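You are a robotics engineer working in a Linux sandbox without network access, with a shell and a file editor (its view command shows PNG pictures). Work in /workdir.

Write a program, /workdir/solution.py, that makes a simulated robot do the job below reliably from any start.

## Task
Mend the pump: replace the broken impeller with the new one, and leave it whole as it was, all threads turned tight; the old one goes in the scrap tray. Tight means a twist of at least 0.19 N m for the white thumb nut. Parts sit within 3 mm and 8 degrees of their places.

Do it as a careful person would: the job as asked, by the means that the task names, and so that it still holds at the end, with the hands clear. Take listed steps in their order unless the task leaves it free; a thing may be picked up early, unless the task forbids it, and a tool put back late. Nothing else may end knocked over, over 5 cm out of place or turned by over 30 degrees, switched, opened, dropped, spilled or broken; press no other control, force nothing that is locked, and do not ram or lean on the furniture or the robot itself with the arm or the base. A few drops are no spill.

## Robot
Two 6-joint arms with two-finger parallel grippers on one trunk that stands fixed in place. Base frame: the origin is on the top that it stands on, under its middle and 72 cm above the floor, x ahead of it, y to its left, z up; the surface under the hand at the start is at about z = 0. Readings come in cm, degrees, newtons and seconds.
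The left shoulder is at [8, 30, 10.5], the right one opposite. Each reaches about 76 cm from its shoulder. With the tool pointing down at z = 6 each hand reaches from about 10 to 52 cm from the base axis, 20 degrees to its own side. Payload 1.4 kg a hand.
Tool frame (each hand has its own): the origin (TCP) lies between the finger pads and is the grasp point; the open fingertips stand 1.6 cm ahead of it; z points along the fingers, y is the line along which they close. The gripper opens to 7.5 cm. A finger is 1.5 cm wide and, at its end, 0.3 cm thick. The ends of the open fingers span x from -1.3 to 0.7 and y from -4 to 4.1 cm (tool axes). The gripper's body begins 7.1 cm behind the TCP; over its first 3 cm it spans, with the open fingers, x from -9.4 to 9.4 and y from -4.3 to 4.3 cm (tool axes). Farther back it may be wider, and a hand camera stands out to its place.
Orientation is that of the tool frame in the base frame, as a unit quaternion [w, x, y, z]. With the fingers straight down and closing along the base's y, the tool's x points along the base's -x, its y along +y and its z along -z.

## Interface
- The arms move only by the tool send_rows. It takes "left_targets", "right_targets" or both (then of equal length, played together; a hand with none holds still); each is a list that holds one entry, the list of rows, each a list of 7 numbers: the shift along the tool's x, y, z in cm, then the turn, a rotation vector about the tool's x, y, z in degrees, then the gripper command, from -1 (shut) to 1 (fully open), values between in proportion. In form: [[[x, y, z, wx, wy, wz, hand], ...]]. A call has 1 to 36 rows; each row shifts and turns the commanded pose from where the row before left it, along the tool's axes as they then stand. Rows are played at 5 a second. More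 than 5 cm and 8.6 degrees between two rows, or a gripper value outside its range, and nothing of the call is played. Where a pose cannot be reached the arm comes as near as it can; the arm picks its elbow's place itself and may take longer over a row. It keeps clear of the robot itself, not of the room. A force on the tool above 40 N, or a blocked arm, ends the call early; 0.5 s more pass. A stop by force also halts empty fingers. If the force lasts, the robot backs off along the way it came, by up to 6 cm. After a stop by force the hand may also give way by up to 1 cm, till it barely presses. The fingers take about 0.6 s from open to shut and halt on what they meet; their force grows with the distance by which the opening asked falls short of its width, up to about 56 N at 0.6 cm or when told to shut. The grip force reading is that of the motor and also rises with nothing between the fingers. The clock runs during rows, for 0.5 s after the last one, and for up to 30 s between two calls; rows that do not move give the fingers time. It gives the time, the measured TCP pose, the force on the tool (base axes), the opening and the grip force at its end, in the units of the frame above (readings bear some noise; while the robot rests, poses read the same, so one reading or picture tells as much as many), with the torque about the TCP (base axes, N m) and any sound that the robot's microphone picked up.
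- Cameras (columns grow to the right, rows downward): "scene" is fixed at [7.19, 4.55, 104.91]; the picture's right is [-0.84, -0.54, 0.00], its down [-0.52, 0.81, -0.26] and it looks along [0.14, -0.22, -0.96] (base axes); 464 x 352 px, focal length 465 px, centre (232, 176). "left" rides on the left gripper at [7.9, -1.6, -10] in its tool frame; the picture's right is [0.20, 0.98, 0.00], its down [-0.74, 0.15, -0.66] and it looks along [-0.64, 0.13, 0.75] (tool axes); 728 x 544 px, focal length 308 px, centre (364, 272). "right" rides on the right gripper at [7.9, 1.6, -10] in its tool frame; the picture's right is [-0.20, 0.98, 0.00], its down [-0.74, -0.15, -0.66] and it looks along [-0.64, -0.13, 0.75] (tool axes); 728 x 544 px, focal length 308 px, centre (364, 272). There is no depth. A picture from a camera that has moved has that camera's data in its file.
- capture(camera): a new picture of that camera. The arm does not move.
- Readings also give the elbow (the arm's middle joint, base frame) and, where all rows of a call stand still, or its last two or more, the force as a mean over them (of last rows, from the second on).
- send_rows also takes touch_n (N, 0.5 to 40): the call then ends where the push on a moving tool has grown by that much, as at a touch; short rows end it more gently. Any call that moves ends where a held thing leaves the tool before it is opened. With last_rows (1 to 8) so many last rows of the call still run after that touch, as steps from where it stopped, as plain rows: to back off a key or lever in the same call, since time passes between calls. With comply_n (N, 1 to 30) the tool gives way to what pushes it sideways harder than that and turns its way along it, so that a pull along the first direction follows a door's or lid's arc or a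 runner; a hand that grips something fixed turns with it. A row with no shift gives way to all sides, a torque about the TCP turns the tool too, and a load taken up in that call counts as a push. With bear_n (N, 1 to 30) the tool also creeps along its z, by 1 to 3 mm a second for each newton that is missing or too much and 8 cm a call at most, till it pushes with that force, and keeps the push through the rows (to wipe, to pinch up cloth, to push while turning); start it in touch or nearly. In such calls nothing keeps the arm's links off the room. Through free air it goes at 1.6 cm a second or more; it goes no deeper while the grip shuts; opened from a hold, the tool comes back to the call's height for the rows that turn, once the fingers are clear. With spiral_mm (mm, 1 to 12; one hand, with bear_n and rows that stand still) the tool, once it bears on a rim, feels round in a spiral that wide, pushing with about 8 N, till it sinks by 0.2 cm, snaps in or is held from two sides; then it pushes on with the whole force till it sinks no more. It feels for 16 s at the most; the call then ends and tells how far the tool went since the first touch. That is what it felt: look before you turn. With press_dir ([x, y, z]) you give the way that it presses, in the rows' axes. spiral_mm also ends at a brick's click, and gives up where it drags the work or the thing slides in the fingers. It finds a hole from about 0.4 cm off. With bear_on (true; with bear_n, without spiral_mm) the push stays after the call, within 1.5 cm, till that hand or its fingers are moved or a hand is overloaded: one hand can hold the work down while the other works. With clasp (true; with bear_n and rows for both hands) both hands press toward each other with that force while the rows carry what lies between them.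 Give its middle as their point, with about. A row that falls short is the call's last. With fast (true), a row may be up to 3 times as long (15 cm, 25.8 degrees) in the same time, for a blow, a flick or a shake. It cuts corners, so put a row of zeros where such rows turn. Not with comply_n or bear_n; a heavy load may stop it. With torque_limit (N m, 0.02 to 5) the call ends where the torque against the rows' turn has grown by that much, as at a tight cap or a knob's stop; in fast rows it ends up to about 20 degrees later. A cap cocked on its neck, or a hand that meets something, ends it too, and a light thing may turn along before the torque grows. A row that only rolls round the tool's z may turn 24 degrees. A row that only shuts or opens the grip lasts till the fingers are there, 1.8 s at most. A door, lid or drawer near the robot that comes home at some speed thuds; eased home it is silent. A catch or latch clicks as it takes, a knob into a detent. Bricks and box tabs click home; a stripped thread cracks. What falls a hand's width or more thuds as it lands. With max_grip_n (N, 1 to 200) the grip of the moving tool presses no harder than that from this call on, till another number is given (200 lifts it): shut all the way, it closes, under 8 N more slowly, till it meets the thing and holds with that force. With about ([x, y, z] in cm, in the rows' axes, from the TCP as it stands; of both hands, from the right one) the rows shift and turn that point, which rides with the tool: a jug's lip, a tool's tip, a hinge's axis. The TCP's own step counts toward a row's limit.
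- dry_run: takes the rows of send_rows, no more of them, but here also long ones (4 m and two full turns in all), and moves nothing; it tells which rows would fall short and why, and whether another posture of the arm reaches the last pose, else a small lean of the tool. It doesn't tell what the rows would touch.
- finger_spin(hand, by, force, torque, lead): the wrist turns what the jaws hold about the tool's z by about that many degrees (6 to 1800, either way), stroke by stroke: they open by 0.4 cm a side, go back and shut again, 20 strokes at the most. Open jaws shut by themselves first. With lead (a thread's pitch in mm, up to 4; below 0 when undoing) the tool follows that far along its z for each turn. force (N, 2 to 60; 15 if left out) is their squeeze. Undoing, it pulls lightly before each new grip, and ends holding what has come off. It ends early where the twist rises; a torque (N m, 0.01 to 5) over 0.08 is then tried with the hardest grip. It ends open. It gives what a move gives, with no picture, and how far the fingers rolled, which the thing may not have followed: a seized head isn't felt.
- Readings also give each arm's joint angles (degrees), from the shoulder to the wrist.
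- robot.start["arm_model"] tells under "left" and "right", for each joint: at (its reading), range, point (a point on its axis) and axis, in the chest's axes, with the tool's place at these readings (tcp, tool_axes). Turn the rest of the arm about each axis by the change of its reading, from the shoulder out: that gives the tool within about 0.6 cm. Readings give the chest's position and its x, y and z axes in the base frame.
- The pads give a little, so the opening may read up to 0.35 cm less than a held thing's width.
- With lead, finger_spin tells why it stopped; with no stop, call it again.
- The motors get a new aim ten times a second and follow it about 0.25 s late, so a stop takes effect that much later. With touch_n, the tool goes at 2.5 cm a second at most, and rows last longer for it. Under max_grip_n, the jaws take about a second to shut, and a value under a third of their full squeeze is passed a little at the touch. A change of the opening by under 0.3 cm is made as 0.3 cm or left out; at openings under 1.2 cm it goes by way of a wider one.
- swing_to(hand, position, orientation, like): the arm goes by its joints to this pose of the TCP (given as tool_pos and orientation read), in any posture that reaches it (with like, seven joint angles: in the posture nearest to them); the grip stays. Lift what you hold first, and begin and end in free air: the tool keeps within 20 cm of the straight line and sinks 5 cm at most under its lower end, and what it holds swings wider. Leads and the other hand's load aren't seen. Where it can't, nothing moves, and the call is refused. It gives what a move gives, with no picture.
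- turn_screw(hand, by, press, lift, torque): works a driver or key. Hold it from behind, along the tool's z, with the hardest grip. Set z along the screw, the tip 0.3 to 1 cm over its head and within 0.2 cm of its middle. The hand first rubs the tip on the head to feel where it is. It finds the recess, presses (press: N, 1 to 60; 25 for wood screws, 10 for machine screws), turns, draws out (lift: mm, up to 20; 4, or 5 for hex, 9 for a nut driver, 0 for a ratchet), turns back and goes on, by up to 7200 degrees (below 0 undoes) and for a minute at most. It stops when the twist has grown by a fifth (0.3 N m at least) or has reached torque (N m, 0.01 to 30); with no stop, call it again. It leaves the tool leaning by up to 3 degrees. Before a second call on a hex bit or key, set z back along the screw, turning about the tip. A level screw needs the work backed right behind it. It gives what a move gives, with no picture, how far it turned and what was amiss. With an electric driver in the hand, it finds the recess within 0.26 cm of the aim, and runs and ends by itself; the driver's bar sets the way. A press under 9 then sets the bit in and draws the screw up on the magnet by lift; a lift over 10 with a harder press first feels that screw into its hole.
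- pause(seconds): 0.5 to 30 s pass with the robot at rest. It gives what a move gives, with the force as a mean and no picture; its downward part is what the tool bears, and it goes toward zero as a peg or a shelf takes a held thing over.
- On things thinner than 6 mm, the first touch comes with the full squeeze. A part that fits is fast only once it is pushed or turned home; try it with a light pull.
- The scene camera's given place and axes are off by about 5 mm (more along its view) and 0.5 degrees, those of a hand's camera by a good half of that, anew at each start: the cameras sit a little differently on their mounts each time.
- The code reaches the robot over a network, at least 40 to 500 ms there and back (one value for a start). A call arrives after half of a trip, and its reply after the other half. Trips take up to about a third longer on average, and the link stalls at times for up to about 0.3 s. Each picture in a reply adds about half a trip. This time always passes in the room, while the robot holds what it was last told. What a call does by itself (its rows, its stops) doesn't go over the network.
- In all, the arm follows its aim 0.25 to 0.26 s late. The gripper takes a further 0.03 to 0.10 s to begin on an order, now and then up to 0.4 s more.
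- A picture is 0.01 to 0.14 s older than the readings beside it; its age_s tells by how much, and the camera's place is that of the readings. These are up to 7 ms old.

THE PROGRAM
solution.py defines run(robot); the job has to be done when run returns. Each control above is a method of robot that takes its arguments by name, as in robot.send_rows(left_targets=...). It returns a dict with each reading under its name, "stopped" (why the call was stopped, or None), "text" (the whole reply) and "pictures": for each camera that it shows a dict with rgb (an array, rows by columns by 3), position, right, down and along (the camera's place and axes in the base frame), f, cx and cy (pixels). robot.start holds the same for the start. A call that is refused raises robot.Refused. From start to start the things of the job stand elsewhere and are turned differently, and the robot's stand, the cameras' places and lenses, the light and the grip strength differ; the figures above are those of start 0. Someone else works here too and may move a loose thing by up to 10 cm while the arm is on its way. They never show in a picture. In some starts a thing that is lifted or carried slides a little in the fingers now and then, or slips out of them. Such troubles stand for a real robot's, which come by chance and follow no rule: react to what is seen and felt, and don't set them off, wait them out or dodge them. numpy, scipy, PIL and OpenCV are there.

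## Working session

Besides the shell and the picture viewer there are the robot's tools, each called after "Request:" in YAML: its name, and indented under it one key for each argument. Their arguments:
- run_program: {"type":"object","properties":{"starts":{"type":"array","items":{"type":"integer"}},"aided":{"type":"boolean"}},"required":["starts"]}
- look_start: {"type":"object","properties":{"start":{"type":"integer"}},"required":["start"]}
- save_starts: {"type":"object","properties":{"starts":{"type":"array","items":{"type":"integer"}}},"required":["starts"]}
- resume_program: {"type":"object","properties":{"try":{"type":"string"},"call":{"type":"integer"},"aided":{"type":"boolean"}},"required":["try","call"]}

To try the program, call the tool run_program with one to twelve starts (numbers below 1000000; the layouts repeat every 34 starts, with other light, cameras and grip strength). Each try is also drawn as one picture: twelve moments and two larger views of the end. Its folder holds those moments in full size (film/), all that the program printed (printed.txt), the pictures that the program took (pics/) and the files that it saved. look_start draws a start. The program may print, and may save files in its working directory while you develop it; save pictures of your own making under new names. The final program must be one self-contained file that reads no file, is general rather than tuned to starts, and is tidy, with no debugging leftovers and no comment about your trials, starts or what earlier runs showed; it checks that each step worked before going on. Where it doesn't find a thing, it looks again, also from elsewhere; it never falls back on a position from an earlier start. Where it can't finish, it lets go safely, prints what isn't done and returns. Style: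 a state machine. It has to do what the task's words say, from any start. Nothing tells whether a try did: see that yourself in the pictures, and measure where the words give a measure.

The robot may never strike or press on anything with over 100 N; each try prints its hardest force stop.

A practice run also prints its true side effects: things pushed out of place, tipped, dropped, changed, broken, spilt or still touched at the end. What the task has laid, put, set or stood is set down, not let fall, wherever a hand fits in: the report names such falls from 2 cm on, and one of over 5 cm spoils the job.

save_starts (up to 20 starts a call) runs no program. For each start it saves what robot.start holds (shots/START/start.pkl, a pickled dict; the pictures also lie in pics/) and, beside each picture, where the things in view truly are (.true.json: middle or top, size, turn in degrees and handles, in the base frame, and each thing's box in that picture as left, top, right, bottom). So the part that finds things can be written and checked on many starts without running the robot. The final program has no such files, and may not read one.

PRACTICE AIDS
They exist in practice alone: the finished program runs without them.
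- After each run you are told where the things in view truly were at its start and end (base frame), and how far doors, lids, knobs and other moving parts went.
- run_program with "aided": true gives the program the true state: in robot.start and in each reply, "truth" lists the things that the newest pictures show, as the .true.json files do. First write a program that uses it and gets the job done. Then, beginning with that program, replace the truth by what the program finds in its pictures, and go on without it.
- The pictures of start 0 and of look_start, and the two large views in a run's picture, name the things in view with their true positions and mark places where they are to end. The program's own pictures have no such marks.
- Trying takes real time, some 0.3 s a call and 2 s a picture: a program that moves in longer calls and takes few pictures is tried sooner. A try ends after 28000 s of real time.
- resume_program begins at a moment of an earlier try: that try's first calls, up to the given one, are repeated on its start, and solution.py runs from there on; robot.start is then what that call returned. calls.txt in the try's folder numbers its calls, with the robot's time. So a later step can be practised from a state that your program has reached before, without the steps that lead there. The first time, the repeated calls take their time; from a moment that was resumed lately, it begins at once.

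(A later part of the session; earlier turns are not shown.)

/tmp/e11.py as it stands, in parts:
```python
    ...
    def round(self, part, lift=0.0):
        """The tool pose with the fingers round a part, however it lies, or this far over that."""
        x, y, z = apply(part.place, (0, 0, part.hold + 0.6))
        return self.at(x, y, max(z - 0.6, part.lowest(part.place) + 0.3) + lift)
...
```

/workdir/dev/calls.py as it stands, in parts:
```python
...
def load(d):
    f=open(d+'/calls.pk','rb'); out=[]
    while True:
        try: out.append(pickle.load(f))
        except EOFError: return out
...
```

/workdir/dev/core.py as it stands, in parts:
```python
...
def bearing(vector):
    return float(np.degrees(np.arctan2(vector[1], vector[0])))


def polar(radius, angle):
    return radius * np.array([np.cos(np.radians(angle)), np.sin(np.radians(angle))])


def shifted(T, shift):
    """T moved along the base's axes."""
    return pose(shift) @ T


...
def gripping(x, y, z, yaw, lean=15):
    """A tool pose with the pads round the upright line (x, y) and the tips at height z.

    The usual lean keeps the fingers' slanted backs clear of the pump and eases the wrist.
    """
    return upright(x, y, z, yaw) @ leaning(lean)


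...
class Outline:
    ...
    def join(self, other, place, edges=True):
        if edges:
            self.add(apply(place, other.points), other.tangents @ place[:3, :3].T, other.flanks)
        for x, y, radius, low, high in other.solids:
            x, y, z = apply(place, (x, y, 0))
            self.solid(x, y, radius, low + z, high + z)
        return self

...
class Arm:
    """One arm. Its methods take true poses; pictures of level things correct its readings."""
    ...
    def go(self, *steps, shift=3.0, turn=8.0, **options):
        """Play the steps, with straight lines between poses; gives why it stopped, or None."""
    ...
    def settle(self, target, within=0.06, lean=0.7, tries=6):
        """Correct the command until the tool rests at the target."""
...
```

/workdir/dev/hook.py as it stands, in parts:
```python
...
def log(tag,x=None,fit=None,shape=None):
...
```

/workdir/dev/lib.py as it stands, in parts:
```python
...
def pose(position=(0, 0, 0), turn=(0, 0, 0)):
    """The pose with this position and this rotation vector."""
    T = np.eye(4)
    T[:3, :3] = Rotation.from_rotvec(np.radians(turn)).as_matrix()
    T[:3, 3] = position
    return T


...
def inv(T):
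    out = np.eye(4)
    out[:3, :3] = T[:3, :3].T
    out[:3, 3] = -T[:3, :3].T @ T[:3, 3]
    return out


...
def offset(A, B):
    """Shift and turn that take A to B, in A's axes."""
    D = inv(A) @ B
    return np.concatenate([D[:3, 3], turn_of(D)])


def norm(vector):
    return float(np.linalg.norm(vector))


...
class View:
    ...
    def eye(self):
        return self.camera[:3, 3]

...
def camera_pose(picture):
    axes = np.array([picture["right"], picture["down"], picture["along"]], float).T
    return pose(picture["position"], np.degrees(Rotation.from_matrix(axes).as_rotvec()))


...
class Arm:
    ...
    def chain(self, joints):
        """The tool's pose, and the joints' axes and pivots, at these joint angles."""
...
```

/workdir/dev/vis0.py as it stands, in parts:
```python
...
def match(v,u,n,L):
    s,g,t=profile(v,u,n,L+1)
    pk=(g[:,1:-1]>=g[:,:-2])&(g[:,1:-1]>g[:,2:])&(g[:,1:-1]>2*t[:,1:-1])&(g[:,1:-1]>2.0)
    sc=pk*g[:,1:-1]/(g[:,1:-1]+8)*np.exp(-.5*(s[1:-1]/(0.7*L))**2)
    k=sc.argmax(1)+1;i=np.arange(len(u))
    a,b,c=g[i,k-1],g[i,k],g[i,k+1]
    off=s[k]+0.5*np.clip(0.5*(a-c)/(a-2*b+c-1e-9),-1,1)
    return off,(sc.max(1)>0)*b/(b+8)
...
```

```bash
cd /workdir && python3 dev/calls.py runs/026_start375 346 375 | cut -c1-150; cat dev/calls.py; cat dev/t49.py
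```

```text
347 755.7 r 6 {'fast': True} [23.08, -6.94, 12.78] [ 51.7   2.9  99.9  71.1  74.7 -55.9] [-1.1, -0.2, 0.8] 2.38  {"right joints allow a turn about the
348 756.9 r 3 {} [22.96, -7.15, 12.28] [ 51.7   3.3 100.6  71.1  74.7 -56. ] [-0.3, 0.5, 1.0] 2.38  {"right joints allow a turn about the tool's z of"
349 758.2 r 4 {} [23.07, -7.16, 11.7] [ 51.5   4.  101.2  70.4  74.7 -55.9] [-1.1, 0.0, 1.3] 2.38  {"right joints allow a turn about the tool's z of":
350 759.6 r 4 {} [23.04, -7.06, 11.5] [ 51.3   4.1 101.5  69.9  74.1 -56.1] [-0.9, 0.3, 1.7] 2.34  {"right joints allow a turn about the tool's z of":
351 761.0 r 4 {} [23.01, -6.96, 11.5] [ 51.5   4.2 101.5  69.8  74.1 -56.1] [-1.1, -0.5, 0.5] 2.34  {"right joints allow a turn about the tool's z of"
352 762.4 r 4 {} [23.05, -6.92, 11.36] [ 51.4   4.1 101.8  69.3  73.9 -56.2] [2.7, 3.2, 1.7] 2.34  {"right joints allow a turn about the tool's z of":
353 763.8 r 4 {} [23.12, -6.93, 11.41] [ 51.2   4.1 101.7  69.3  73.9 -56.4] [-0.7, 0.2, -1.3] 2.34  {"right joints allow a turn about the tool's z of
354 765.1 r 4 {} [23.13, -6.94, 11.46] [ 51.2   4.  101.7  69.3  73.9 -56.4] [0.0, 0.5, -1.3] 2.34  {"right joints allow a turn about the tool's z of"
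356 767.0 r 4 {} [23.19, -6.84, 11.56] [ 51.2   4.  101.5  69.4  73.8 -56.8] [-0.9, -0.9, -1.8] 2.34  {"right joints allow a turn about the tool's z o
357 768.4 r 4 {} [23.12, -6.88, 11.49] [ 51.3   3.9 101.7  69.4  73.8 -56.8] [2.2, 1.8, 0.5] 2.34  {"right joints allow a turn about the tool's z of":
358 769.8 r 4 {} [23.05, -6.82, 11.49] [ 51.5   3.9 101.7  69.3  73.8 -56.7] [-1.0, -1.8, -1.7] 2.34  {"right joints allow a turn about the tool's z o
359 771.2 r 4 {} [23.07, -6.84, 11.5] [ 51.4   3.9 101.7  69.3  73.8 -56.7] [1.5, 1.5, -1.0] 2.34  {"right joints allow a turn about the tool's z of":
360 772.6 r 4 {} [22.98, -6.99, 11.44] [ 51.4   3.7 102.1  69.3  73.8 -56.7] [2.3, 2.4, 1.5] 2.34  {"right joints allow a turn about the tool's z of":
361 773.9 r 4 {} [22.99, -6.98, 11.44] [ 51.3   3.8 102.   69.3  73.9 -56.7] [-0.4, -0.5, -1.2] 2.34  {"right joints allow a turn about the tool's z o
363 775.8 r 4 {} [23.19, -6.75, 11.64] [ 51.4   4.  101.4  69.3  73.9 -56.7] [-2.1, -2.3, -2.0] 2.34  {"right joints allow a turn about the tool's z o
364 777.2 r 4 {} [23.07, -6.83, 11.51] [ 51.5   3.9 101.6  69.3  73.9 -56.6] [0.8, 0.7, 1.9] 2.34  {"right joints allow a turn about the tool's z of":
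365 778.7 r 4 {} [23.07, -6.84, 11.5] [ 51.5   3.9 101.7  69.3  73.9 -56.6] [1.3, 0.6, 0.4] 2.34  {"right joints allow a turn about the tool's z of": 
366 780.1 r 4 {} [22.98, -6.91, 11.43] [ 51.4   3.9 101.9  69.3  73.9 -56.1] [2.1, 1.9, 1.4] 2.34  {"right joints allow a turn about the tool's z of":
367 781.5 r 4 {} [22.98, -6.91, 11.43] [ 51.4   3.9 101.9  69.3  73.9 -56.1] [1.8, 0.9, 1.1] 2.34  {"right joints allow a turn about the tool's z of":
368 782.9 r 4 {} [22.99, -6.79, 11.42] [ 51.7   4.2 101.6  69.3  74.  -56.1] [-0.9, -1.3, -1.8] 2.34  {"right joints allow a turn about the tool's z o
370 784.7 r 4 {} [23.06, -6.9, 11.4] [ 51.4   4.1 101.7  69.3  73.9 -56.1] [0.5, 2.2, 1.6] 2.34  {"right joints allow a turn about the tool's z of": [
372 787.3 r 7 {'bear_n': 5, 'press_dir': [0.256, -0.014, 0.967]} [22.96, -7.04, 11.08] [ 51.4   4.  102.6  68.9  73.9 -56.1] [-1.1, -0.3, 3.6] 2.34  {
373 804.5 r 5 {'bear_n': 8, 'press_dir': [0.258, -0.014, 0.966], 'spiral_mm': 5} [22.81, -7.0, 10.95] [ 49.5   6.  101.1  70.7  70.3 -56.5] [-7.0, -0.
374 807.5 r 12 {'fast': True} [23.6, -5.21, 10.7] [ 50.7   3.8 104.   63.7  96.   60.5] [-3.5, 0.0, 10.5] 2.38  {"right joints allow a turn about the 
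375 809.0 r 5 {} [23.65, -5.21, 10.84] [ 50.7   3.8 103.6  64.2  96.1  61.2] [-4.2, -0.5, -5.1] 2.38  {"right joints allow a turn about the tool's z o
import pickle,sys,numpy as np
np.set_printoptions(suppress=True,precision=1,linewidth=220)
def load(d):
    f=open(d+'/calls.pk','rb'); out=[]
    while True:
        try: out.append(pickle.load(f))
        except EOFError: return out
if __name__=='__main__':
    d,a,b=sys.argv[1],int(sys.argv[2]),int(sys.argv[3])
    for n,name,k,o,p in load(d):
        if a<=n<=b and name=='send_rows':
            s='right' if 'right_targets' in k else 'left'
            ex={x:v for x,v in o.items() if not x.startswith(('clock','left_','right_','chest','text','truth','pictures','stopped'))}
            print(n,o['clock'],s[0],len(k[s+'_targets'][0]),{x:v for x,v in k.items() if 'targets' not in x},o[s+'_tool_pos'],np.array(o[s+'_joint angles'])[[0,1,3,4,5,6]],o[s+'_force'],o[s+'_finger_gap'],(o['stopped'] or '')[:60],str(ex)[:200] if ex else '')
import sys,re,glob
from lib import *
from calls import load
D=[]
for d in sorted(glob.glob(sys.argv[1])):
    C=load(d); L=open(d+'/log.txt').read().split('\n')
    ST=[(int(m[2]),m[1]) for l in L if (m:=re.match(r'== (\S+) #(\d+)',l))]
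    by={c[0]:c for c in C}
    for n,name,k,o,p in C:
        if k.get('bear_n')==5:
            st=[s for a,s in ST if a<n][-1]
            s='right' if 'right_targets' in k else 'left'
            w,x,y,z=o[s+'_orientation']; R=Rotation.from_quat([x,y,z,w]).as_matrix()
            pos=np.array(o[s+'_tool_pos']); r=pos[:2]-(6,30 if s=='left' else -30); r/=norm(r); M=np.array([[*r,0],[-r[1],r[0],0],[0,0,1]])
            # history of the line-up
            h=[]; m=n-1
            while m in by and (by[m][1]=='capture' or (len(by[m][2].get(s+'_targets',[[]])[0])<=4 and 'bear_n' not in by[m][2])) and len(h)<9:
                if by[m][1]!='capture':
                    rows=np.array(by[m][2][s+'_targets'][0]); h.append((M@R@rows[:,:3].sum(0),M@(np.array(by[m][3][s+'_tool_pos'])-pos)))
                m-=1
            print(d[-3:],n,st[4:10],'drift',-h[0][1].round(2),'| cmd->pos',' '.join(f"{a.round(2)}{b.round(2)}" for a,b in h[:3][::-1]))
            D.append(-h[0][1])
print(np.mean(D,0),np.std(D,0))
```

```bash
cd /workdir && cat dev/mont.py | head -30; python3 dev/mont.py /tmp/m.png 2 1 runs/026_start60/v327_thumb_nut_2.png runs/026_start60/v335_thumb_nut_2.png
```

```text
import sys
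from PIL import Image, ImageDraw
# usage: mont.py out cols scale  file[:l,t,r,b][:rot] ...
out,cols,sc=sys.argv[1],int(sys.argv[2]),float(sys.argv[3])
ims=[]
for a in sys.argv[4:]:
    p=a.split(':'); im=Image.open(p[0]).convert('RGB')
    if len(p)>1 and p[1]: im=im.crop(tuple(map(int,p[1].split(','))))
    if len(p)>2: im=im.rotate(int(p[2]))
    im=im.resize((int(im.width*sc),int(im.height*sc)),Image.LANCZOS)
    ImageDraw.Draw(im).text((3,3),p[0].split('/')[-1][:14],fill=(255,0,255))
    ims.append(im)
w=max(i.width for i in ims);h=max(i.height for i in ims)
W=Image.new('RGB',(w*cols,h*((len(ims)+cols-1)//cols)))
for j,im in enumerate(ims): W.paste(im,((j%cols)*w,(j//cols)*h))
W.save(out)
```

View /tmp/m.png

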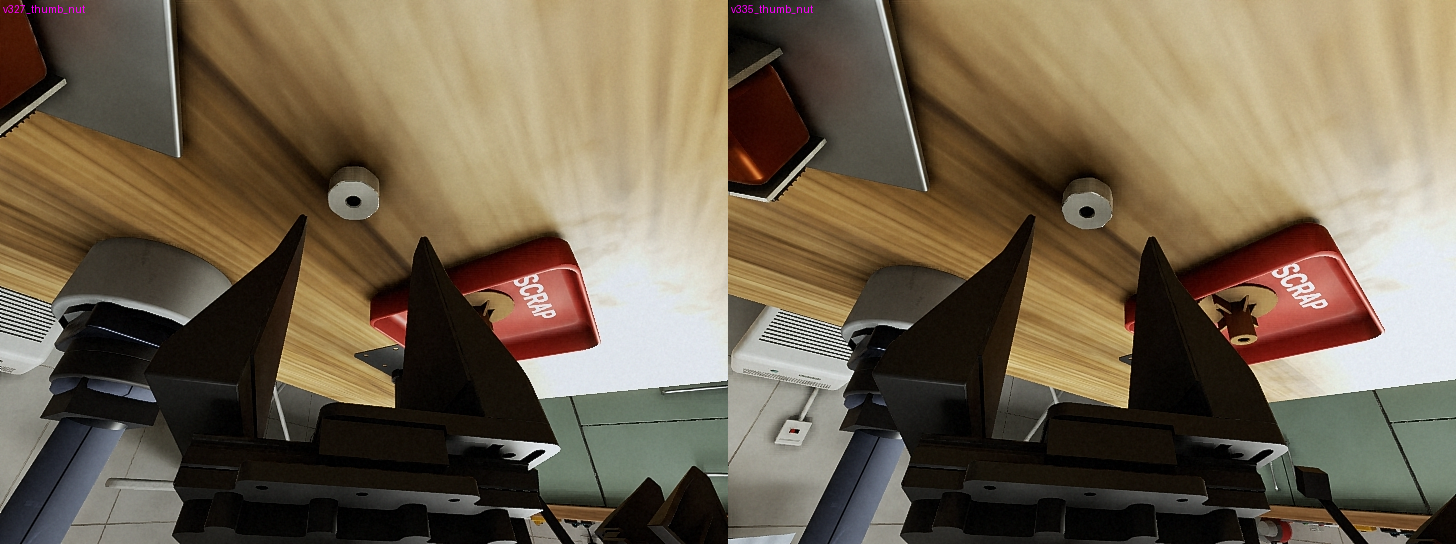

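```bash
cd /workdir && cat dev/lib.py | head -30; cat > dev/t50.py <<'E'
import sys,re,glob,pickle
from lib import *
from calls import load
from lib import _pk
for d in sorted(glob.glob(sys.argv[1])):
    C=load(d); last=None; D={'right':[],'left':[]}
    import io
    class U(pickle.Unpickler):
        def find_class(s,m,n):
            if m=='sol' and n=='_spy': return lambda:None
            return globals()[n] if m=='sol' else super().find_class(m,n)
    job,_=U(open(d+'/state_000_survey.pk','rb')).load()
    G={w.arm.side:w.arm.given_mount for w in job.workers}
    for n,name,k,o,p in C:
        if name=='send_rows': last=o
        if name=='capture' and k['camera']!='scene' and last:
            s=k['camera']; w,x,y,z=last[s+'_orientation']
            R=pose(last[s+'_tool_pos'],np.degrees(Rotation.from_quat([x,y,z,w]).as_rotvec()))
            D[s].append(offset(R,camera_pose(p[s])@inv(G[s])))
    for s in D:
        if len(D[s])>3: print(d[-3:],s,len(D[s]),np.median(D[s],0).round(2),np.std(D[s],0).round(2),G[s][:3,3])
print(o.keys()); print([ (k,o.keys()) for n,name,k,o,p in C if name=='capture'][3])
E
python3 dev/t50.py 'runs/026_start*'
```

```text
from contextlib import contextmanager, suppress
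from functools import cached_property
from itertools import islice, product, takewhile
from typing import NamedTuple

import cv2
import numpy as np
from scipy.spatial.distance import cdist
from scipy.spatial.transform import Rotation


# ---------------------------------------------------------------- geometry
# Lengths are in cm, angles in degrees, poses are 4 x 4 matrices.

def pose(position=(0, 0, 0), turn=(0, 0, 0)):
    """The pose with this position and this rotation vector."""
    T = np.eye(4)
    T[:3, :3] = Rotation.from_rotvec(np.radians(turn)).as_matrix()
    T[:3, 3] = position
    return T


def upright(x, y, z, yaw=0.0):
    return pose((x, y, z), (0, 0, yaw))


def inv(T):
    out = np.eye(4)
    out[:3, :3] = T[:3, :3].T
    out[:3, 3] = -T[:3, :3].T @ T[:3, 3]
342 right 5 [ 0.1  0.1 -0.   0.  -0.  -0. ] [0.  0.  0.  0.1 0.1 0. ] [  7.9   1.5 -10.1]
342 left 98 [-0.  -0.1 -0.   0.   0.1  0. ] [0.1 0.  0.  0.1 0.1 0.1] [  8.   -1.6 -10. ]
344 right 39 [ 0.1 -0.1  0.   0.   0.1  0. ] [0.1 0.1 0.  0.1 0.1 0.1] [  7.8   1.6 -10.1]
349 right 97 [-0.1  0.   0.  -0.   0.  -0. ] [0.1 0.  0.  0.1 0.1 0. ] [  7.9   1.7 -10.1]
349 left 6 [ 0.1 -0.  -0.  -0.  -0.1 -0.1] [0.  0.  0.  0.1 0.1 0.1] [  7.8  -1.6 -10. ]
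353 right 92 [-0.   0.1 -0.   0.   0.   0. ] [0.  0.1 0.  0.1 0.1 0. ] [  7.9   1.6 -10.1]
353 left 5 [ 0.  -0.   0.  -0.1 -0.1 -0. ] [0. 0. 0. 0. 0. 0.] [  7.9  -1.6 -10.1]
372 right 27 [-0.1  0.1 -0.   0.1 -0.   0. ] [0.  0.1 0.  0.1 0.1 0. ] [  8.    1.6 -10.1]
372 left 5 [ 0.1 -0.   0.  -0.   0.1  0. ] [0. 0. 0. 0. 0. 0.] [  7.9  -1.6 -10. ]
373 right 63 [-0.   0.1 -0.  -0.  -0.   0. ] [0.  0.1 0.  0.1 0.1 0. ] [  8.    1.6 -10.1]
375 right 78 [ 0.1  0.1  0.  -0.   0.1 -0. ] [0.1 0.1 0.  0.1 0.1 0.1] [  7.9   1.5 -10.1]
375 left 5 [-0.  -0.  -0.  -0.  -0.1 -0. ] [0.  0.  0.  0.1 0.  0. ] [  7.9  -1.6 -10. ]
379 right 10 [-0.  -0.   0.  -0.1  0.1 -0. ] [0.  0.1 0.  0.1 0.1 0. ] [  8.    1.6 -10.1]
379 left 5 [-0.  -0.1 -0.  -0.1 -0.   0.1] [0.  0.  0.  0.  0.1 0.1] [  7.9  -1.5 -10. ]
384 right 66 [-0.1 -0.1  0.  -0.  -0.1 -0. ] [0.1 0.  0.  0.1 0.1 0. ] [  7.8   1.7 -10.1]
384 left 6 [ 0.   0.  -0.  -0.  -0.   0.1] [0.  0.  0.  0.  0.1 0. ] [  7.8  -1.6 -10. ]
390 right 80 [ 0.  0. -0. -0. -0.  0.] [0.1 0.1 0.  0.1 0.1 0.1] [  7.9   1.5 -10.1]
390 left 5 [-0.  -0.1  0.   0.1 -0.   0. ] [0.  0.  0.  0.1 0.  0. ] [  7.9  -1.6 -10.1]
404 left 101 [0. 0. 0. 0. 0. 0.] [0.1 0.  0.  0.1 0.1 0.1] [  7.8  -1.6 -10. ]
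t60 left 84 [-0.   0.   0.  -0.1  0.2  0. ] [0.  0.  0.  0.1 0.1 0.1] [  7.9  -1.7 -10. ]
dict_keys(['stopped', 'clock', 'left_tool_pos', 'left_orientation', 'left_force', 'left_mean force', 'left_wrist_torque', 'left_finger_gap', 'left_finger_force', 'left_joint angles', 'left_elbow', 'right_tool_pos', 'right_orientation', 'right_force', 'right_mean force', 'right_wrist_torque', 'right_finger_gap', 'right_finger_force', 'right_joint angles', 'right_elbow', "left joints allow a turn about the tool's z of", 'chest position', 'chest axes', 'truth'])
({'camera': 'left'}, dict_keys(['stopped', 'taken', 'truth']))
```

```bash
cd /workdir && cat > dev/t51.py <<'E'
import sys,re,glob,pickle
from lib import *
from calls import load
np.set_printoptions(suppress=True,precision=3,linewidth=220)
class U(pickle.Unpickler):
    def find_class(s,m,n):
        if m=='sol' and n=='_spy': return lambda:None
        return globals()[n] if m=='sol' else super().find_class(m,n)
for d in sorted(glob.glob(sys.argv[1])):
    C=load(d); last=None; D={'right':[],'left':[]}
    job,_=U(open(d+'/state_000_survey.pk','rb')).load()
    A={w.arm.side:w.arm for w in job.workers}
    for n,name,k,o,p in C:
        if name=='send_rows': last=o; lk=k
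        if name=='capture' and k['camera']!='scene' and last:
            s=k['camera']; w,x,y,z=last[s+'_orientation']; a=A[s]
            R=pose(last[s+'_tool_pos'],np.degrees(Rotation.from_quat([x,y,z,w]).as_rotvec()))
            F=a.chain(np.array(last[s+'_joint angles'])[list(a.JOINTS)])[0]
            cam=camera_pose(p[s])
            D[s].append((n,R,F,cam))
    for s in D:
        if len(D[s])>20:
            M=np.array([np.r_[(inv(R)@c)[:3,3]] for n,R,F,c in D[s]])
            print(d[-3:],s,'given',A[s].given_mount[:3,3],'median',np.median(M,0),'sd',M.std(0))
            m=A[s].given_mount.copy(); m[:3,3]=np.median(M,0)
            E=np.array([np.r_[(R-c@inv(m))[:3,3],(R-F)[:3,3],(c@inv(m)-F)[:3,3]] for n,R,F,c in D[s]])
            print('     base sd R-cam',E.std(0)[:3],'R-FK',np.diff(E,axis=0).std(0)[3:6]/2**.5,'cam-FK',np.diff(E,axis=0).std(0)[6:]/2**.5)
            if len(sys.argv)>2:
                for (n,*_),e in zip(D[s],E): print(n,e)
print(p)
E
python3 dev/t51.py 'runs/026_start*'; python3 dev/t51.py 'runs/026_start375' v | tail -24
```

```text
342 left given [  7.96   -1.612 -10.015] median [  7.901  -1.683 -10.027] sd [0.044 0.033 0.02 ]
     base sd R-cam [0.025 0.032 0.018] R-FK [0.019 0.02  0.022] cam-FK [0.023 0.034 0.024]
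344 right given [  7.763   1.638 -10.066] median [  7.791   1.574 -10.064] sd [0.045 0.068 0.024]
     base sd R-cam [0.04  0.065 0.016] R-FK [0.022 0.019 0.019] cam-FK [0.03  0.054 0.028]
349 right given [  7.926   1.661 -10.09 ] median [  7.872   1.694 -10.072] sd [0.058 0.042 0.021]
     base sd R-cam [0.028 0.04  0.019] R-FK [0.023 0.023 0.027] cam-FK [0.026 0.025 0.027]
353 right given [  7.922   1.577 -10.061] median [  7.915   1.637 -10.082] sd [0.045 0.062 0.019]
     base sd R-cam [0.036 0.041 0.018] R-FK [0.019 0.021 0.025] cam-FK [0.027 0.032 0.025]
372 right given [  7.972   1.567 -10.089] median [  7.909   1.654 -10.099] sd [0.043 0.083 0.018]
     base sd R-cam [0.035 0.061 0.018] R-FK [0.015 0.021 0.023] cam-FK [0.031 0.046 0.023]
373 right given [  7.954   1.573 -10.083] median [  7.943   1.633 -10.087] sd [0.041 0.056 0.017]
     base sd R-cam [0.029 0.058 0.018] R-FK [0.019 0.02  0.019] cam-FK [0.031 0.053 0.024]
375 right given [  7.865   1.512 -10.101] median [  7.939   1.593 -10.107] sd [0.052 0.065 0.017]
     base sd R-cam [0.06  0.045 0.016] R-FK [0.022 0.021 0.02 ] cam-FK [0.055 0.039 0.021]
384 right given [  7.837   1.742 -10.059] median [  7.775   1.686 -10.047] sd [0.057 0.039 0.023]
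     base sd R-cam [0.048 0.035 0.016] R-FK [0.021 0.017 0.024] cam-FK [0.042 0.029 0.025]
390 right given [  7.882   1.547 -10.068] median [  7.897   1.585 -10.072] sd [0.048 0.041 0.02 ]
     base sd R-cam [0.044 0.036 0.016] R-FK [0.02  0.018 0.025] cam-FK [0.03  0.038 0.022]
404 left given [  7.832  -1.587 -10.045] median [  7.864  -1.576 -10.015] sd [0.049 0.032 0.021]
     base sd R-cam [0.041 0.031 0.016] R-FK [0.024 0.019 0.024] cam-FK [0.036 0.028 0.024]
t60 left given [ 7.913 -1.666 -9.997] median [  7.844  -1.66  -10.008] sd [0.033 0.032 0.02 ]
     base sd R-cam [0.041 0.032 0.022] R-FK [0.021 0.019 0.023] cam-FK [0.033 0.028 0.021]
{}
307 [-0.042  0.052  0.012 -0.071 -0.012 -0.056 -0.029 -0.064 -0.068]
309 [-0.027  0.065  0.008  0.008  0.049 -0.002  0.035 -0.016 -0.01 ]
315 [-0.031  0.045  0.017 -0.011  0.027  0.007  0.02  -0.018 -0.011]
317 [-0.     0.033  0.009 -0.054  0.026  0.017 -0.054 -0.007  0.008]
324 [ 0.012 -0.009  0.006 -0.036 -0.01  -0.058 -0.048 -0.001 -0.063]
327 [ 0.069  0.003  0.006 -0.006  0.    -0.013 -0.075 -0.003 -0.019]
331 [ 0.059  0.024  0.032 -0.037 -0.045 -0.039 -0.097 -0.069 -0.072]
334 [-0.059  0.112  0.031 -0.015 -0.014 -0.036  0.044 -0.127 -0.067]
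336 [-0.073  0.097  0.024 -0.041  0.022 -0.028  0.031 -0.074 -0.052]
346 [ 0.022  0.041  0.012 -0.005  0.014 -0.008 -0.027 -0.027 -0.02 ]
355 [ 0.11   0.064  0.02  -0.062 -0.039 -0.031 -0.172 -0.103 -0.051]
362 [ 0.085  0.048  0.014 -0.098 -0.01  -0.012 -0.184 -0.059 -0.026]
369 [ 0.135  0.035  0.026 -0.031 -0.049 -0.021 -0.166 -0.085 -0.048]
371 [ 0.125  0.072  0.032 -0.031 -0.053 -0.046 -0.156 -0.125 -0.079]
378 [ 0.146  0.12   0.011 -0.039  0.003 -0.05  -0.185 -0.117 -0.061]
385 [-0.009  0.014  0.023 -0.003 -0.024 -0.028  0.006 -0.038 -0.051]
389 [ 0.134  0.146  0.014 -0.018  0.01  -0.012 -0.152 -0.137 -0.027]
396 [ 0.011  0.034  0.022 -0.007  0.01   0.009 -0.018 -0.024 -0.013]
400 [ 0.132  0.17   0.003 -0.026  0.029 -0.026 -0.158 -0.141 -0.029]
407 [ 0.041  0.012  0.011 -0.033 -0.018 -0.043 -0.074 -0.03  -0.054]
415 [ 0.031  0.039  0.03  -0.043  0.025  0.009 -0.074 -0.013 -0.021]
423 [ 0.014  0.004  0.001 -0.058 -0.032 -0.038 -0.072 -0.036 -0.039]
431 [ 0.042  0.023  0.035 -0.02  -0.015 -0.013 -0.062 -0.038 -0.048]
{}
```

```bash
cd /workdir && cat > dev/t52.py <<'E'
import sys,re,glob,pickle
from lib import *
from calls import load
np.set_printoptions(suppress=True,precision=3,linewidth=220)
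class U(pickle.Unpickler):
    def find_class(s,m,n):
        if m=='sol' and n=='_spy': return lambda:None
        return globals()[n] if m=='sol' else super().find_class(m,n)
for d in sorted(glob.glob(sys.argv[1])):
    C=load(d); last=None; D={'right':[],'left':[]}
    job,_=U(open(d+'/state_000_survey.pk','rb')).load()
    A={w.arm.side:w.arm for w in job.workers}
    for n,name,k,o,p in C:
        if name=='send_rows': last=o; lk=k
        if name=='capture' and k['camera']!='scene' and last:
            s=k['camera']; w,x,y,z=last[s+'_orientation']; a=A[s]
            R=pose(last[s+'_tool_pos'],np.degrees(Rotation.from_quat([x,y,z,w]).as_rotvec()))
            rows=lk.get(s+'_targets',[[]])[0]; rest=0
            for r in rows[::-1]:
                if any(r[:6]): break
                rest+=1
            D[s].append((n,R,rest,camera_pose(p[s])))
    for s in D:
        if len(D[s])>20:
            X=np.vstack([np.hstack([R[:3,:3],np.eye(3)]) for n,R,F,c in D[s]]); y=np.concatenate([(c-R)[:3,3]-R[:3,:3]@A[s].given_mount[:3,3] for n,R,F,c in D[s]])
            b=np.linalg.lstsq(X,y,rcond=1e-3)[0]; r=(y-X@b).reshape(-1,3)
            ang=np.array([offset(R@A[s].given_mount,c)[3:] for n,R,F,c in D[s]])
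            big=np.argsort(-np.linalg.norm(r,axis=1))[:3]
            print(d[-3:],s,b,'res',r.std(0),'ang',ang.mean(0),ang.std(0),[(D[s][i][0],D[s][i][2],round(float(norm(r[i])),2)) for i in big])
E
python3 dev/t52.py 'runs/026_start*'
```

```text
342 left [-0.088 -0.024 -0.002 -0.071  0.008  0.002] res [0.015 0.018 0.018] ang [ 0.074 -0.036  0.033] [0.058 0.058 0.051] [(32, 4, 0.07), (307, 4, 0.05), (136, 4, 0.05)]
344 right [ 0.11  -0.003  0.054  0.1   -0.01   0.069] res [0.014 0.018 0.021] ang [ 0.049 -0.046 -0.007] [0.052 0.051 0.05 ] [(5, 4, 0.05), (143, 4, 0.05), (40, 3, 0.05)]
349 right [-0.047 -0.029  0.123 -0.09   0.014  0.101] res [0.018 0.017 0.02 ] ang [ 0.05   0.021 -0.004] [0.056 0.056 0.044] [(212, 3, 0.08), (405, 3, 0.06), (569, 3, 0.06)]
353 right [-0.053  0.057  0.068 -0.069 -0.065  0.073] res [0.019 0.019 0.019] ang [ 0.027 -0.035  0.009] [0.06  0.054 0.049] [(88, 4, 0.06), (358, 4, 0.06), (428, 4, 0.05)]
372 right [-0.111  0.059  0.05  -0.093 -0.055  0.047] res [0.017 0.019 0.014] ang [-0.012 -0.082 -0.018] [0.073 0.044 0.044] [(121, 4, 0.05), (153, 4, 0.05), (74, 4, 0.04)]
373 right [-0.069  0.066  0.137 -0.088 -0.046  0.133] res [0.017 0.014 0.016] ang [-0.003  0.014  0.03 ] [0.048 0.047 0.047] [(95, 4, 0.05), (83, 3, 0.05), (135, 3, 0.05)]
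375 right [ 0.012  0.125  0.113 -0.026 -0.113  0.101] res [0.019 0.019 0.014] ang [ 0.097  0.01  -0.019] [0.077 0.059 0.059] [(362, 3, 0.06), (346, 4, 0.06), (304, 4, 0.05)]
384 right [ 0.053 -0.114  0.149  0.018  0.092  0.165] res [0.019 0.018 0.019] ang [-0.073  0.026 -0.004] [0.047 0.054 0.044] [(262, 4, 0.08), (275, 4, 0.06), (159, 6, 0.06)]
390 right [-0.007  0.083  0.069 -0.006 -0.074  0.065] res [0.019 0.017 0.017] ang [-0.025 -0.005  0.051] [0.048 0.057 0.047] [(165, 3, 0.08), (218, 4, 0.06), (146, 6, 0.06)]
404 left [ 0.054 -0.044  0.108  0.029  0.07   0.085] res [0.016 0.018 0.016] ang [ 0.008 -0.038  0.017] [0.054 0.054 0.053] [(479, 3, 0.05), (415, 4, 0.05), (339, 4, 0.05)]
t60 left [-0.021  0.038  0.078 -0.035 -0.04   0.099] res [0.018 0.017 0.018] ang [0.145 0.115 0.104] [0.085 0.053 0.055] [(117, 3, 0.07), (134, 3, 0.06), (173, 4, 0.05)]
```

```bash
cd /workdir && cat dev/t39.py; python3 dev/t39.py 'runs/026_start*' | cut -c1-200
```

```text
import sys,re
from lib import *
from calls import load
import glob
for d in sorted(glob.glob(sys.argv[1])):
    C=load(d); L=open(d+'/log.txt').read().split('\n'); state=None
    H={int(m[1]):float(m[2]) for l in L if (m:=re.match(r' *#(\d+) height (\S+)',l))}
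    ST=[(int(m[2]),m[1]) for l in L if (m:=re.match(r'== (\S+) #(\d+)',l))]
    T=None; out={}
    for n,name,k,o,p in C:
        if o.get('truth'): T=o['truth']
        if k.get('bear_n')==5:
            st=[s for a,s in ST if a<n][-1]
            key={'fit_cap':'cap','screw_on_nut':'nut','fit_new_impeller':'new','fit_cover':'cover'}[st]
            b=[t for t in T if 'body' in t['name']]; c=[t for t in T if key in t['name'] and 'centre' in t and 'goal' not in t['name'] and 'scrap' not in t['name']]
            if not b or not c or key=='cover': continue
            s='right' if 'right_targets' in k else 'left'
            w,x,y,z=o[s+'_orientation']; R=Rotation.from_quat([x,y,z,w]).as_matrix(); f=R[:2,2]/norm(R[:2,2]); g=np.array([-f[1],f[0]])
            P=upright(*b[0]['centre'][:2],0,b[0]['yaw']); c=max(c,key=lambda t:t['centre'][2])
            seats=[apply(P,(*q,0))[:2] for q in (STUDS if key=='nut' else [(0,0)])]
            e=min((np.array(c['centre'][:2])-q for q in seats),key=norm)
            out.setdefault(key,[]).append(f"#{n}({e@f:.2f},{e@g:.2f}){H.get(n)}/{H.get(n+1)}")
    print(d[-3:],*(f'{k}: '+' '.join(v) for k,v in out.items()))
342 new: #248(-0.39,-0.22)3.68/3.65 cap: #269(0.00,0.00)0.18/-0.56 nut: #330(-0.13,0.35)0.55/None #403(-0.02,-0.07)0.46/None #484(-0.40,-0.01)0.56/None
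344
349 new: #276(0.06,-0.08)2.95/-0.08 cap: #324(-0.19,-0.26)0.67/0.05 nut: #406(-0.04,-0.02)0.53/None #469(-0.00,-0.01)0.6/None #552(-0.15,-0.23)0.71/0.7 #577(0.04,0.02)0.57/None
353 new: #225(-0.07,0.07)2.89/-0.06 cap: #252(0.00,0.00)0.06/-0.78 nut: #320(-0.04,0.01)0.61/None #392(-0.06,0.35)0.78/0.74 #403(-0.03,0.04)0.59/None #480(-0.13,0.26)0.87/0.41
372
373 new: #218(0.10,-0.03)2.71/-0.02 cap: #247(-0.58,-0.03)0.63/-0.05
375 new: #255(-0.13,0.05)3.21/0.07 cap: #300(-0.08,0.29)0.85/0.08 nut: #372(-0.04,0.50)0.75/0.55
379
384 new: #240(0.15,-0.13)3.06/-0.01 cap: #272(-0.35,-0.07)0.56/-0.04
390 new: #212(0.07,-0.07)3.08/-0.04 cap: #231(0.00,0.00)0.07/-0.67 nut: #277(-0.02,0.12)0.79/0.42 #342(-0.12,0.25)0.76/0.24 #396(0.02,-0.01)0.51/None
404 new: #218(-0.13,0.05)2.99/-0.19 cap: #259(-0.17,-0.10)0.7/-0.01 nut: #314(-0.03,-0.06)0.64/None #382(-0.24,0.19)0.77/0.79 #400(-0.02,-0.01)0.64/None #492(0.25,0.22)0.95/0.72
t60 new: #194(-0.09,0.11)3.36/0.43 cap: #212(0.07,-0.07)0.49/-0.43 nut: #286(0.04,-0.02)0.41/None
```

```bash
cd /workdir && cat > dev/t53.py <<'E'
import sys,re,glob
from calls import load
for d in sorted(glob.glob(sys.argv[1])):
    try: C=load(d)
    except Exception: continue
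    out=[]; T=None
    for n,name,k,o,p in C:
        if o.get('truth'): T=o['truth']
        if k.get('bear_n',0)>=20 or o.get('heard'):
            cap=[t for t in T or [] if 'cap' in t['name'] and 'centre' in t and 'scrap' not in t['name']]
            out.append(f"#{n} {k.get('bear_n','')}{'S' if 'spiral_mm' in k else ''} {o.get('heard')} {cap[0]['centre'][2] if cap else ''}")
    print(d[5:],' | '.join(out))
E
python3 dev/t53.py 'runs/02[0-6]_start*' | cut -c1-260; grep -h " pull " runs/02[26]_start*/log.txt | sed -E 's/.*pull \(([^|]*)\|.*lag=(\[[^]]*\]) F=(\[[^]]*\]).*nut\[([^]]*)\].*/\1 \2 \3 \4/' | wc -l
```

```text
020_start340 #160  pop 11.4
020_start341 
020_start342 
020_start343 
020_start344 
020_start345 
020_start346 #232  pop 11.1
020_start347 
020_start348 #254  pop 11.3
020_start349 
020_start351 
020_start361 
022_start340 #143  pop 10.4 | #285 28 snap 10.3
022_start342 #176 20 None 10.3 | #177  pop 12.7
022_start343 #172 20 None 10.3 | #173  pop 12.5 | #253 28 snap 10.3
022_start344 #164  pop 10.5 | #170 20 None 10.4
022_start348 #170 20 None 10.3 | #171  pop 12.7 | #237 28 snap 10.3
022_start349 
022_start353 #178 20 None 10.3 | #179  pop 12.7
022_start357 #159 20 None 10.3 | #160  pop 12.8 | #232 28 snap 10.3
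022_start361 #167  pop 13.7 | #289 28 snap 10.3
022_start372 #178 20 None 10.3 | #179  pop 12.6 | #260 28 snap 10.3
022_start373 #203  pop 3.5 | #284 28 snap 10.3
022_start60 #161  pop 13.7
023_start372 
024_start372 
025_start372 
026_start342 #164  pop 11.1 | #270 28 snap 10.3
026_start344 #135  pop 10.8
026_start349 #182  pop 10.4 | #325 28 None 11.1 | #326  snap 10.3
026_start353 #177  pop 10.8 | #253 28 snap 10.3
026_start372 
026_start373 #162  pop 11.1 | #248 28 None 11.0
026_start375 #179  pop 10.8 | #301 8S snap 10.3 | #302 28 None 10.3
026_start379 #82  thud 10.3
026_start384 #177  pop 10.9 | #273 28 None 11.0
026_start390 #169  pop 10.8 | #232 28 snap 10.3
026_start404 #160  pop 11.3 | #261 28 snap 10.3
026_start60 #146  pop 10.7 | #213 28 snap 10.3
268
```

```bash
cd /workdir && cat > dev/t54.py <<'E'
import sys,re,glob,numpy as np
from calls import load
rows=[]
for d in sorted(glob.glob(sys.argv[1])):
    C={c[0]:c for c in load(d)}; L=open(d+'/log.txt').read().split('\n'); st=None; prev=None
    for l in L:
        if m:=re.match(r'== (\S+)',l): st=m[1]
        if m:=re.match(r' *#(\d+) t=\S+ (pull|stroke|started) \(\s*(\S+) (\S+) (\S+) .*nut\[[^,]*,[^,]*,([^]]*)\]',l):
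            n=int(m[1]); o=C[n][3]; s='right' if 'right_targets' in C[n][2] else 'left'
            cur=(float(m[5]),float(m[6]),o[s+'_force'][2],(o.get(s+'_mean force') or [0,0,9])[2])
            if m[2]=='pull': rows.append((d[-3:],st[:5],n,round(cur[0]-base[0],2),round(cur[1]-base[1],1),cur[1],base[2],cur[2],cur[3],prev))
            else: base=cur
            prev=m[2]
for st in ('take_','screw'):
  for p in ('stroke','started','pull'):
    for free in (0,1):
        R=[r for r in rows if r[1]==st and r[-1]==p and (r[5]>9.95)==free]
        if R: print(st,'after',p,'high' if free else 'low',len(R),' '.join(f"{r[3]}/{r[8]:.0f}" for r in sorted(R,key=lambda r:r[3])))
E
python3 dev/t54.py 'runs/02[26]_start*'
```

```text
take_ after stroke low 95 0.0/-1 0.03/-10 0.03/-9 0.03/-8 0.03/-5 0.04/-8 0.04/-13 0.04/-5 0.04/-5 0.04/-7 0.04/-9 0.04/-7 0.05/-8 0.05/-8 0.05/-8 0.05/-9 0.05/-7 0.05/-12 0.05/-9 0.05/-11 0.05/-11 0.05/-12 0.05/-11 0.05/-7 0.05/-8 0.05/-8 0.05/-11 0.05/-9 0.05/-9 0.06/-7 0.06/-11 0.06/-14 0.06/-8 0.06/-12 0.06/-13 0.06/-11 0.06/-11 0.06/-0 0.06/-12 0.06/-11 0.07/-11 0.07/-12 0.07/-9 0.07/-10 0.07/-10 0.07/-13 0.07/-10 0.07/-13 0.07/-10 0.07/-9 0.07/-9 0.07/-12 0.07/-11 0.07/-12 0.08/-11 0.08/-15 0.08/-9 0.08/-8 0.08/-11 0.08/-11 0.08/-10 0.08/-10 0.09/-12 0.09/-11 0.09/-12 0.09/-13 0.09/-9 0.09/-12 0.09/-12 0.09/-10 0.09/-6 0.09/-10 0.09/-9 0.1/-12 0.1/-10 0.1/-11 0.1/-10 0.1/-10 0.1/-10 0.1/-10 0.1/-9 0.11/-14 0.11/-12 0.11/-9 0.11/-9 0.11/-10 0.11/-10 0.12/-15 0.12/-13 0.12/-14 0.12/-10 0.16/-16 0.16/-14 0.2/-13 0.2/-15
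take_ after stroke high 73 0.14/-2 0.14/-2 0.15/-0 0.16/-2 0.19/-1 0.19/-2 0.19/-1 0.22/-2 0.23/-1 0.23/-1 0.24/-1 0.24/-2 0.25/-2 0.25/-2 0.26/-2 0.26/-2 0.28/-2 0.29/-1 0.29/-2 0.3/-2 0.3/-2 0.31/-2 0.31/-2 0.32/-2 0.32/-2 0.32/-2 0.32/-2 0.32/-2 0.33/-2 0.33/-1 0.33/-15 0.33/-1 0.34/-2 0.34/-2 0.34/-2 0.34/-1 0.35/-2 0.35/-2 0.35/-2 0.35/-2 0.35/-1 0.35/-2 0.36/-2 0.36/-2 0.36/-2 0.36/-2 0.37/-2 0.37/-1 0.38/-1 0.38/-2 0.39/-2 0.4/-2 0.4/-1 0.4/-2 0.41/-2 0.41/-1 0.41/-2 0.42/-2 0.42/-2 0.43/-1 0.43/-2 0.44/-2 0.45/-2 0.46/-2 0.46/-2 0.47/-2 0.5/-2 0.51/-2 0.52/-2 0.52/-2 0.55/-2 0.57/-2 0.75/-2
take_ after pull high 66 0.59/-14 0.64/-2 0.64/-2 0.65/-2 0.66/-2 0.67/-2 0.67/-2 0.68/-2 0.69/-2 0.7/-2 0.7/-2 0.7/-1 0.71/-2 0.71/-2 0.72/-2 0.72/-2 0.72/-2 0.72/-2 0.72/-2 0.72/-2 0.72/-2 0.73/-2 0.74/-2 0.74/-2 0.75/-2 0.76/-2 0.76/-2 0.77/-2 0.77/-2 0.77/-2 0.77/-2 0.78/-2 0.78/-2 0.79/-2 0.79/-2 0.79/-2 0.8/-2 0.8/-2 0.81/-2 0.81/-2 0.82/-2 0.83/-2 0.84/-2 0.84/-2 0.84/-2 0.85/-2 0.85/-2 0.85/-2 0.86/-2 0.86/-2 0.86/-2 0.86/-2 0.87/-2 0.87/-2 0.88/-2 0.89/-2 0.9/-2 0.91/-2 0.94/-2 0.94/-2 0.95/-2 0.95/-2 0.96/-2 0.98/-2 1.01/-2 1.22/-2
screw after started low 34 0.06/-10 0.06/-9 0.06/-7 0.06/-8 0.07/-9 0.07/-7 0.07/1 0.08/-3 0.08/-4 0.08/-2 0.08/-8 0.08/-6 0.09/-11 0.09/-6 0.09/-6 0.09/-7 0.09/-2 0.09/-8 0.09/-13 0.1/-3 0.1/-5 0.11/-13 0.11/-10 0.11/-10 0.12/-12 0.12/-11 0.14/-6 0.15/-12 0.15/-12 0.15/-9 0.16/-10 0.17/-7 0.17/-7 0.19/-12
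```

```bash
cd /workdir && cat build.sh; ls dev; cat dev/xa.py; sed -n 1,200p src/b_vision.py | grep -n "def \|^class " ; sed -n 200,340p src/b_vision.py | grep -n "def "; grep -n "def " src/a_geometry.py
```

```text
#!/bin/bash
# ./build.sh            -> final solution.py (log lines stripped)
# ./build.sh x1 x2 ...  -> dev solution.py (core + hook + dev files)
cd /workdir
cat src/*.py > dev/core.py
cat dev/core.py dev/hook.py > dev/lib.py
if [ $# -gt 0 ]; then cat dev/lib.py > solution.py; for f in "$@"; do cat dev/$f.py >> solution.py; done
else grep -vE '^\s*log\(' dev/core.py | python3 -c "import sys;print(sys.stdin.read().rstrip())" > solution.py; fi
python3 -c "import ast;ast.parse(open('solution.py').read())"
base.py
blob.py
calls.py
core.py
ed.py
exp.py
hook.py
lib.py
mock.py
mont.py
one.py
ortho.py
pfit.py
res.py
runs
show.py
t1.py
t10.py
t11.py
t12.py
t13.py
t14.py
t15.py
t16.py
t17.py
t18.py
t19.py
t2.py
t20.py
t21.py
t22.py
t23.py
t24.py
t25.py
t26.py
t27.py
t28.py
t29.py
t3.py
t30.py
t31.py
t32.py
t33.py
t34.py
t35.py
t36.py
t37.py
t38.py
t39.py
t4.py
t40.py
t41.py
t42.py
t43.py
t44.py
t45.py
t46.py
t47.py
t48.py
t49.py
t5.py
t50.py
t51.py
t52.py
t53.py
t54.py
t6.py
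t7.py
t8.py
t9.py
vis0.py
x1.py
x2.py
x3.py
x4.py
x5.py
x6.py
x7.py
xa.py
xc.py
import sys as _sys
def run(robot):
    _out=_sys.stdout; f=open('log.txt','w')
    class Tee:
        def write(s,t): f.write(t); f.flush(); s.buf+=t; *L,s.buf=s.buf.split('\n'); [_out.write(l[:200]+'\n') for l in L if not l.startswith(('  ','=='))]
        def flush(s): pass
    t=_sys.stdout=Tee(); t.buf=''
    robot=_SPY[0]=Spy(robot); job=None
    if 'BLOBS' in globals() and robot.start['clock']>1:
        key=min(BLOBS,key=lambda c:abs(c-robot.start['clock'])); job=restore(robot,BLOBS[key]); B=Bench()
        for p,q in zip(job.bench.parts,B.parts):
            for k,v in vars(q).items():
                if k not in ('fitted','berth','place','held','gripped','lost','fallen','undone','proud','period') or not hasattr(p,k): setattr(p,k,v)
        for p,q in ((job.bench.scrap,B.scrap),(job.bench.spares,B.spares)): p.height,p.coloured=q.height,q.coloured
        upgrade(job)
    job=job or Job(robot)
    if 'TRIES' in globals(): Job.TRIES=TRIES
    try: experiment(job,robot) if 'experiment' in globals() else job.run()
    finally: _sys.stdout=_out
3:class Outline:
6:    def __init__(self, middle=0.0, mouths=()):
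15:    def size(self):
18:    def add(self, points, tangents, flanks=0.0):
24:    def ring(self, centre, radius, count, arc=(0, 360)):
29:    def line(self, a, b, count, flank=0.0):
34:    def box(self, x0, x1, y0, y1, z, spacing, corner=0.0):
41:    def solid(self, x, y, radius, low, high):
45:    def pillar(self, x, y, radius, low, high, count):
51:    def join(self, other, place, edges=True):
59:    def seen_from(self, eye):
67:def behind_cylinders(points, eye, solids):
82:def behind_fingers(points, eye, gap):
102:class Fit(NamedTuple):
109:def best_of(fits):
113:class View:
116:    def __init__(self, picture, camera=None, tool=None, gap=None):
125:    def smooth(self):
129:    def slopes(self):
134:    def eye(self):
137:    def project(self, points):
141:    def ray(self, pixels):
145:    def depths(self, point, distances):
150:    def shows(self, points):
159:    def colours(self, points):
165:    def hues(self, points):
169:    def filled(self, outline, place):
179:    def trace(self, outline, place):
191:    def edge_maps(self):
5:    def nearest_edges(self, pixels, normals, reach):
21:    def refine(self, outline, place, prior, sigma, reaches=(4, 3, 2, 1.5)):
32:            def miss(T):
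46:    def judge(self, outline, place):
54:    def candidates(self, outline, guesses, reach, level, least=12):
74:    def find(self, outline, prior, sigma, reach, variants=((0,) * 6,), tries=4):
83:    def polish(self, outline, fit, prior, sigma):
97:    def locate(self, outline, prior, least, turns=(0,)):
107:    def hunt(self, outline, spots, spacing, attitudes, sigma, tries, alike=12):
119:def grid(xs, ys, spacing):
125:def turned(yaws):
129:def camera_pose(picture):
134:def spread_over(z=(0,), tilt=(0,), yaw=(0,)):
15:def pose(position=(0, 0, 0), turn=(0, 0, 0)):
23:def upright(x, y, z, yaw=0.0):
27:def inv(T):
34:def apply(T, points):
38:def turn_of(T):
42:def yaw_of(T):
46:def tilt_of(T):
50:def wrap(angle, period=360.0):
54:def bearing(vector):
58:def polar(radius, angle):
62:def shifted(T, shift):
67:def displaced(T, step, about):
73:def displacement(A, B, about):
78:def offset(A, B):
84:def norm(vector):
91:def pointing_down(x, y, z, yaw):
96:def leaning(lean):
102:def gripping(x, y, z, yaw, lean=15):
```

```bash
cd /workdir
cat > dev/x8.py <<'E'
def run(robot):
    a=Arm(robot,'right')
    def new(target,side,up):
        lead=(*polar(side,bearing(target[:2,3]-a.base)+90),up); aim=target; H=[]
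        for i in range(4):
            a.go(shifted(aim,lead),1,aim,3,shift=0.6)
            e=offset(a.tool,target); w=(target-a.tool)[:3,3]; H.append(f"{norm(w[:2]):.2f}/{w[2]:.2f}/{norm(e[3:]):.1f}")
            if norm(w[:2])<0.05 and abs(w[2])<0.12 and norm(e[3:])<0.7: break
            aim=aim@pose(e[:3],e[3:])
        return H
    for r,az,roll in ((24,10,0),(31,-10,-60),(37,5,50),(28,0,90)):
        T=gripping(*(a.base+polar(r,az)),9.8,az+roll)
        for m in 'ABC':
            a.go(shifted(T,(1.5,-2,3)),1,turn=14); a.go(shifted(T,(0,0,.5)),2,shift=1.5); t0=a.reply['clock']; H=''
            if m=='A': a.settle(T)
            else: H=new(T,0.4 if m=='B' else 0,1.0)
            w=(a.tool-T)[:3,3]; t1=a.reply['clock']
            a.go(shifted(a.aim,(0,0,-0.5)),2,shift=0.25); w2=(a.tool-T)[:3,3]
            print(r,roll,m,round(t1-t0,1),H,w,w2)
E
./build.sh x8
```

```text
(no output)
```

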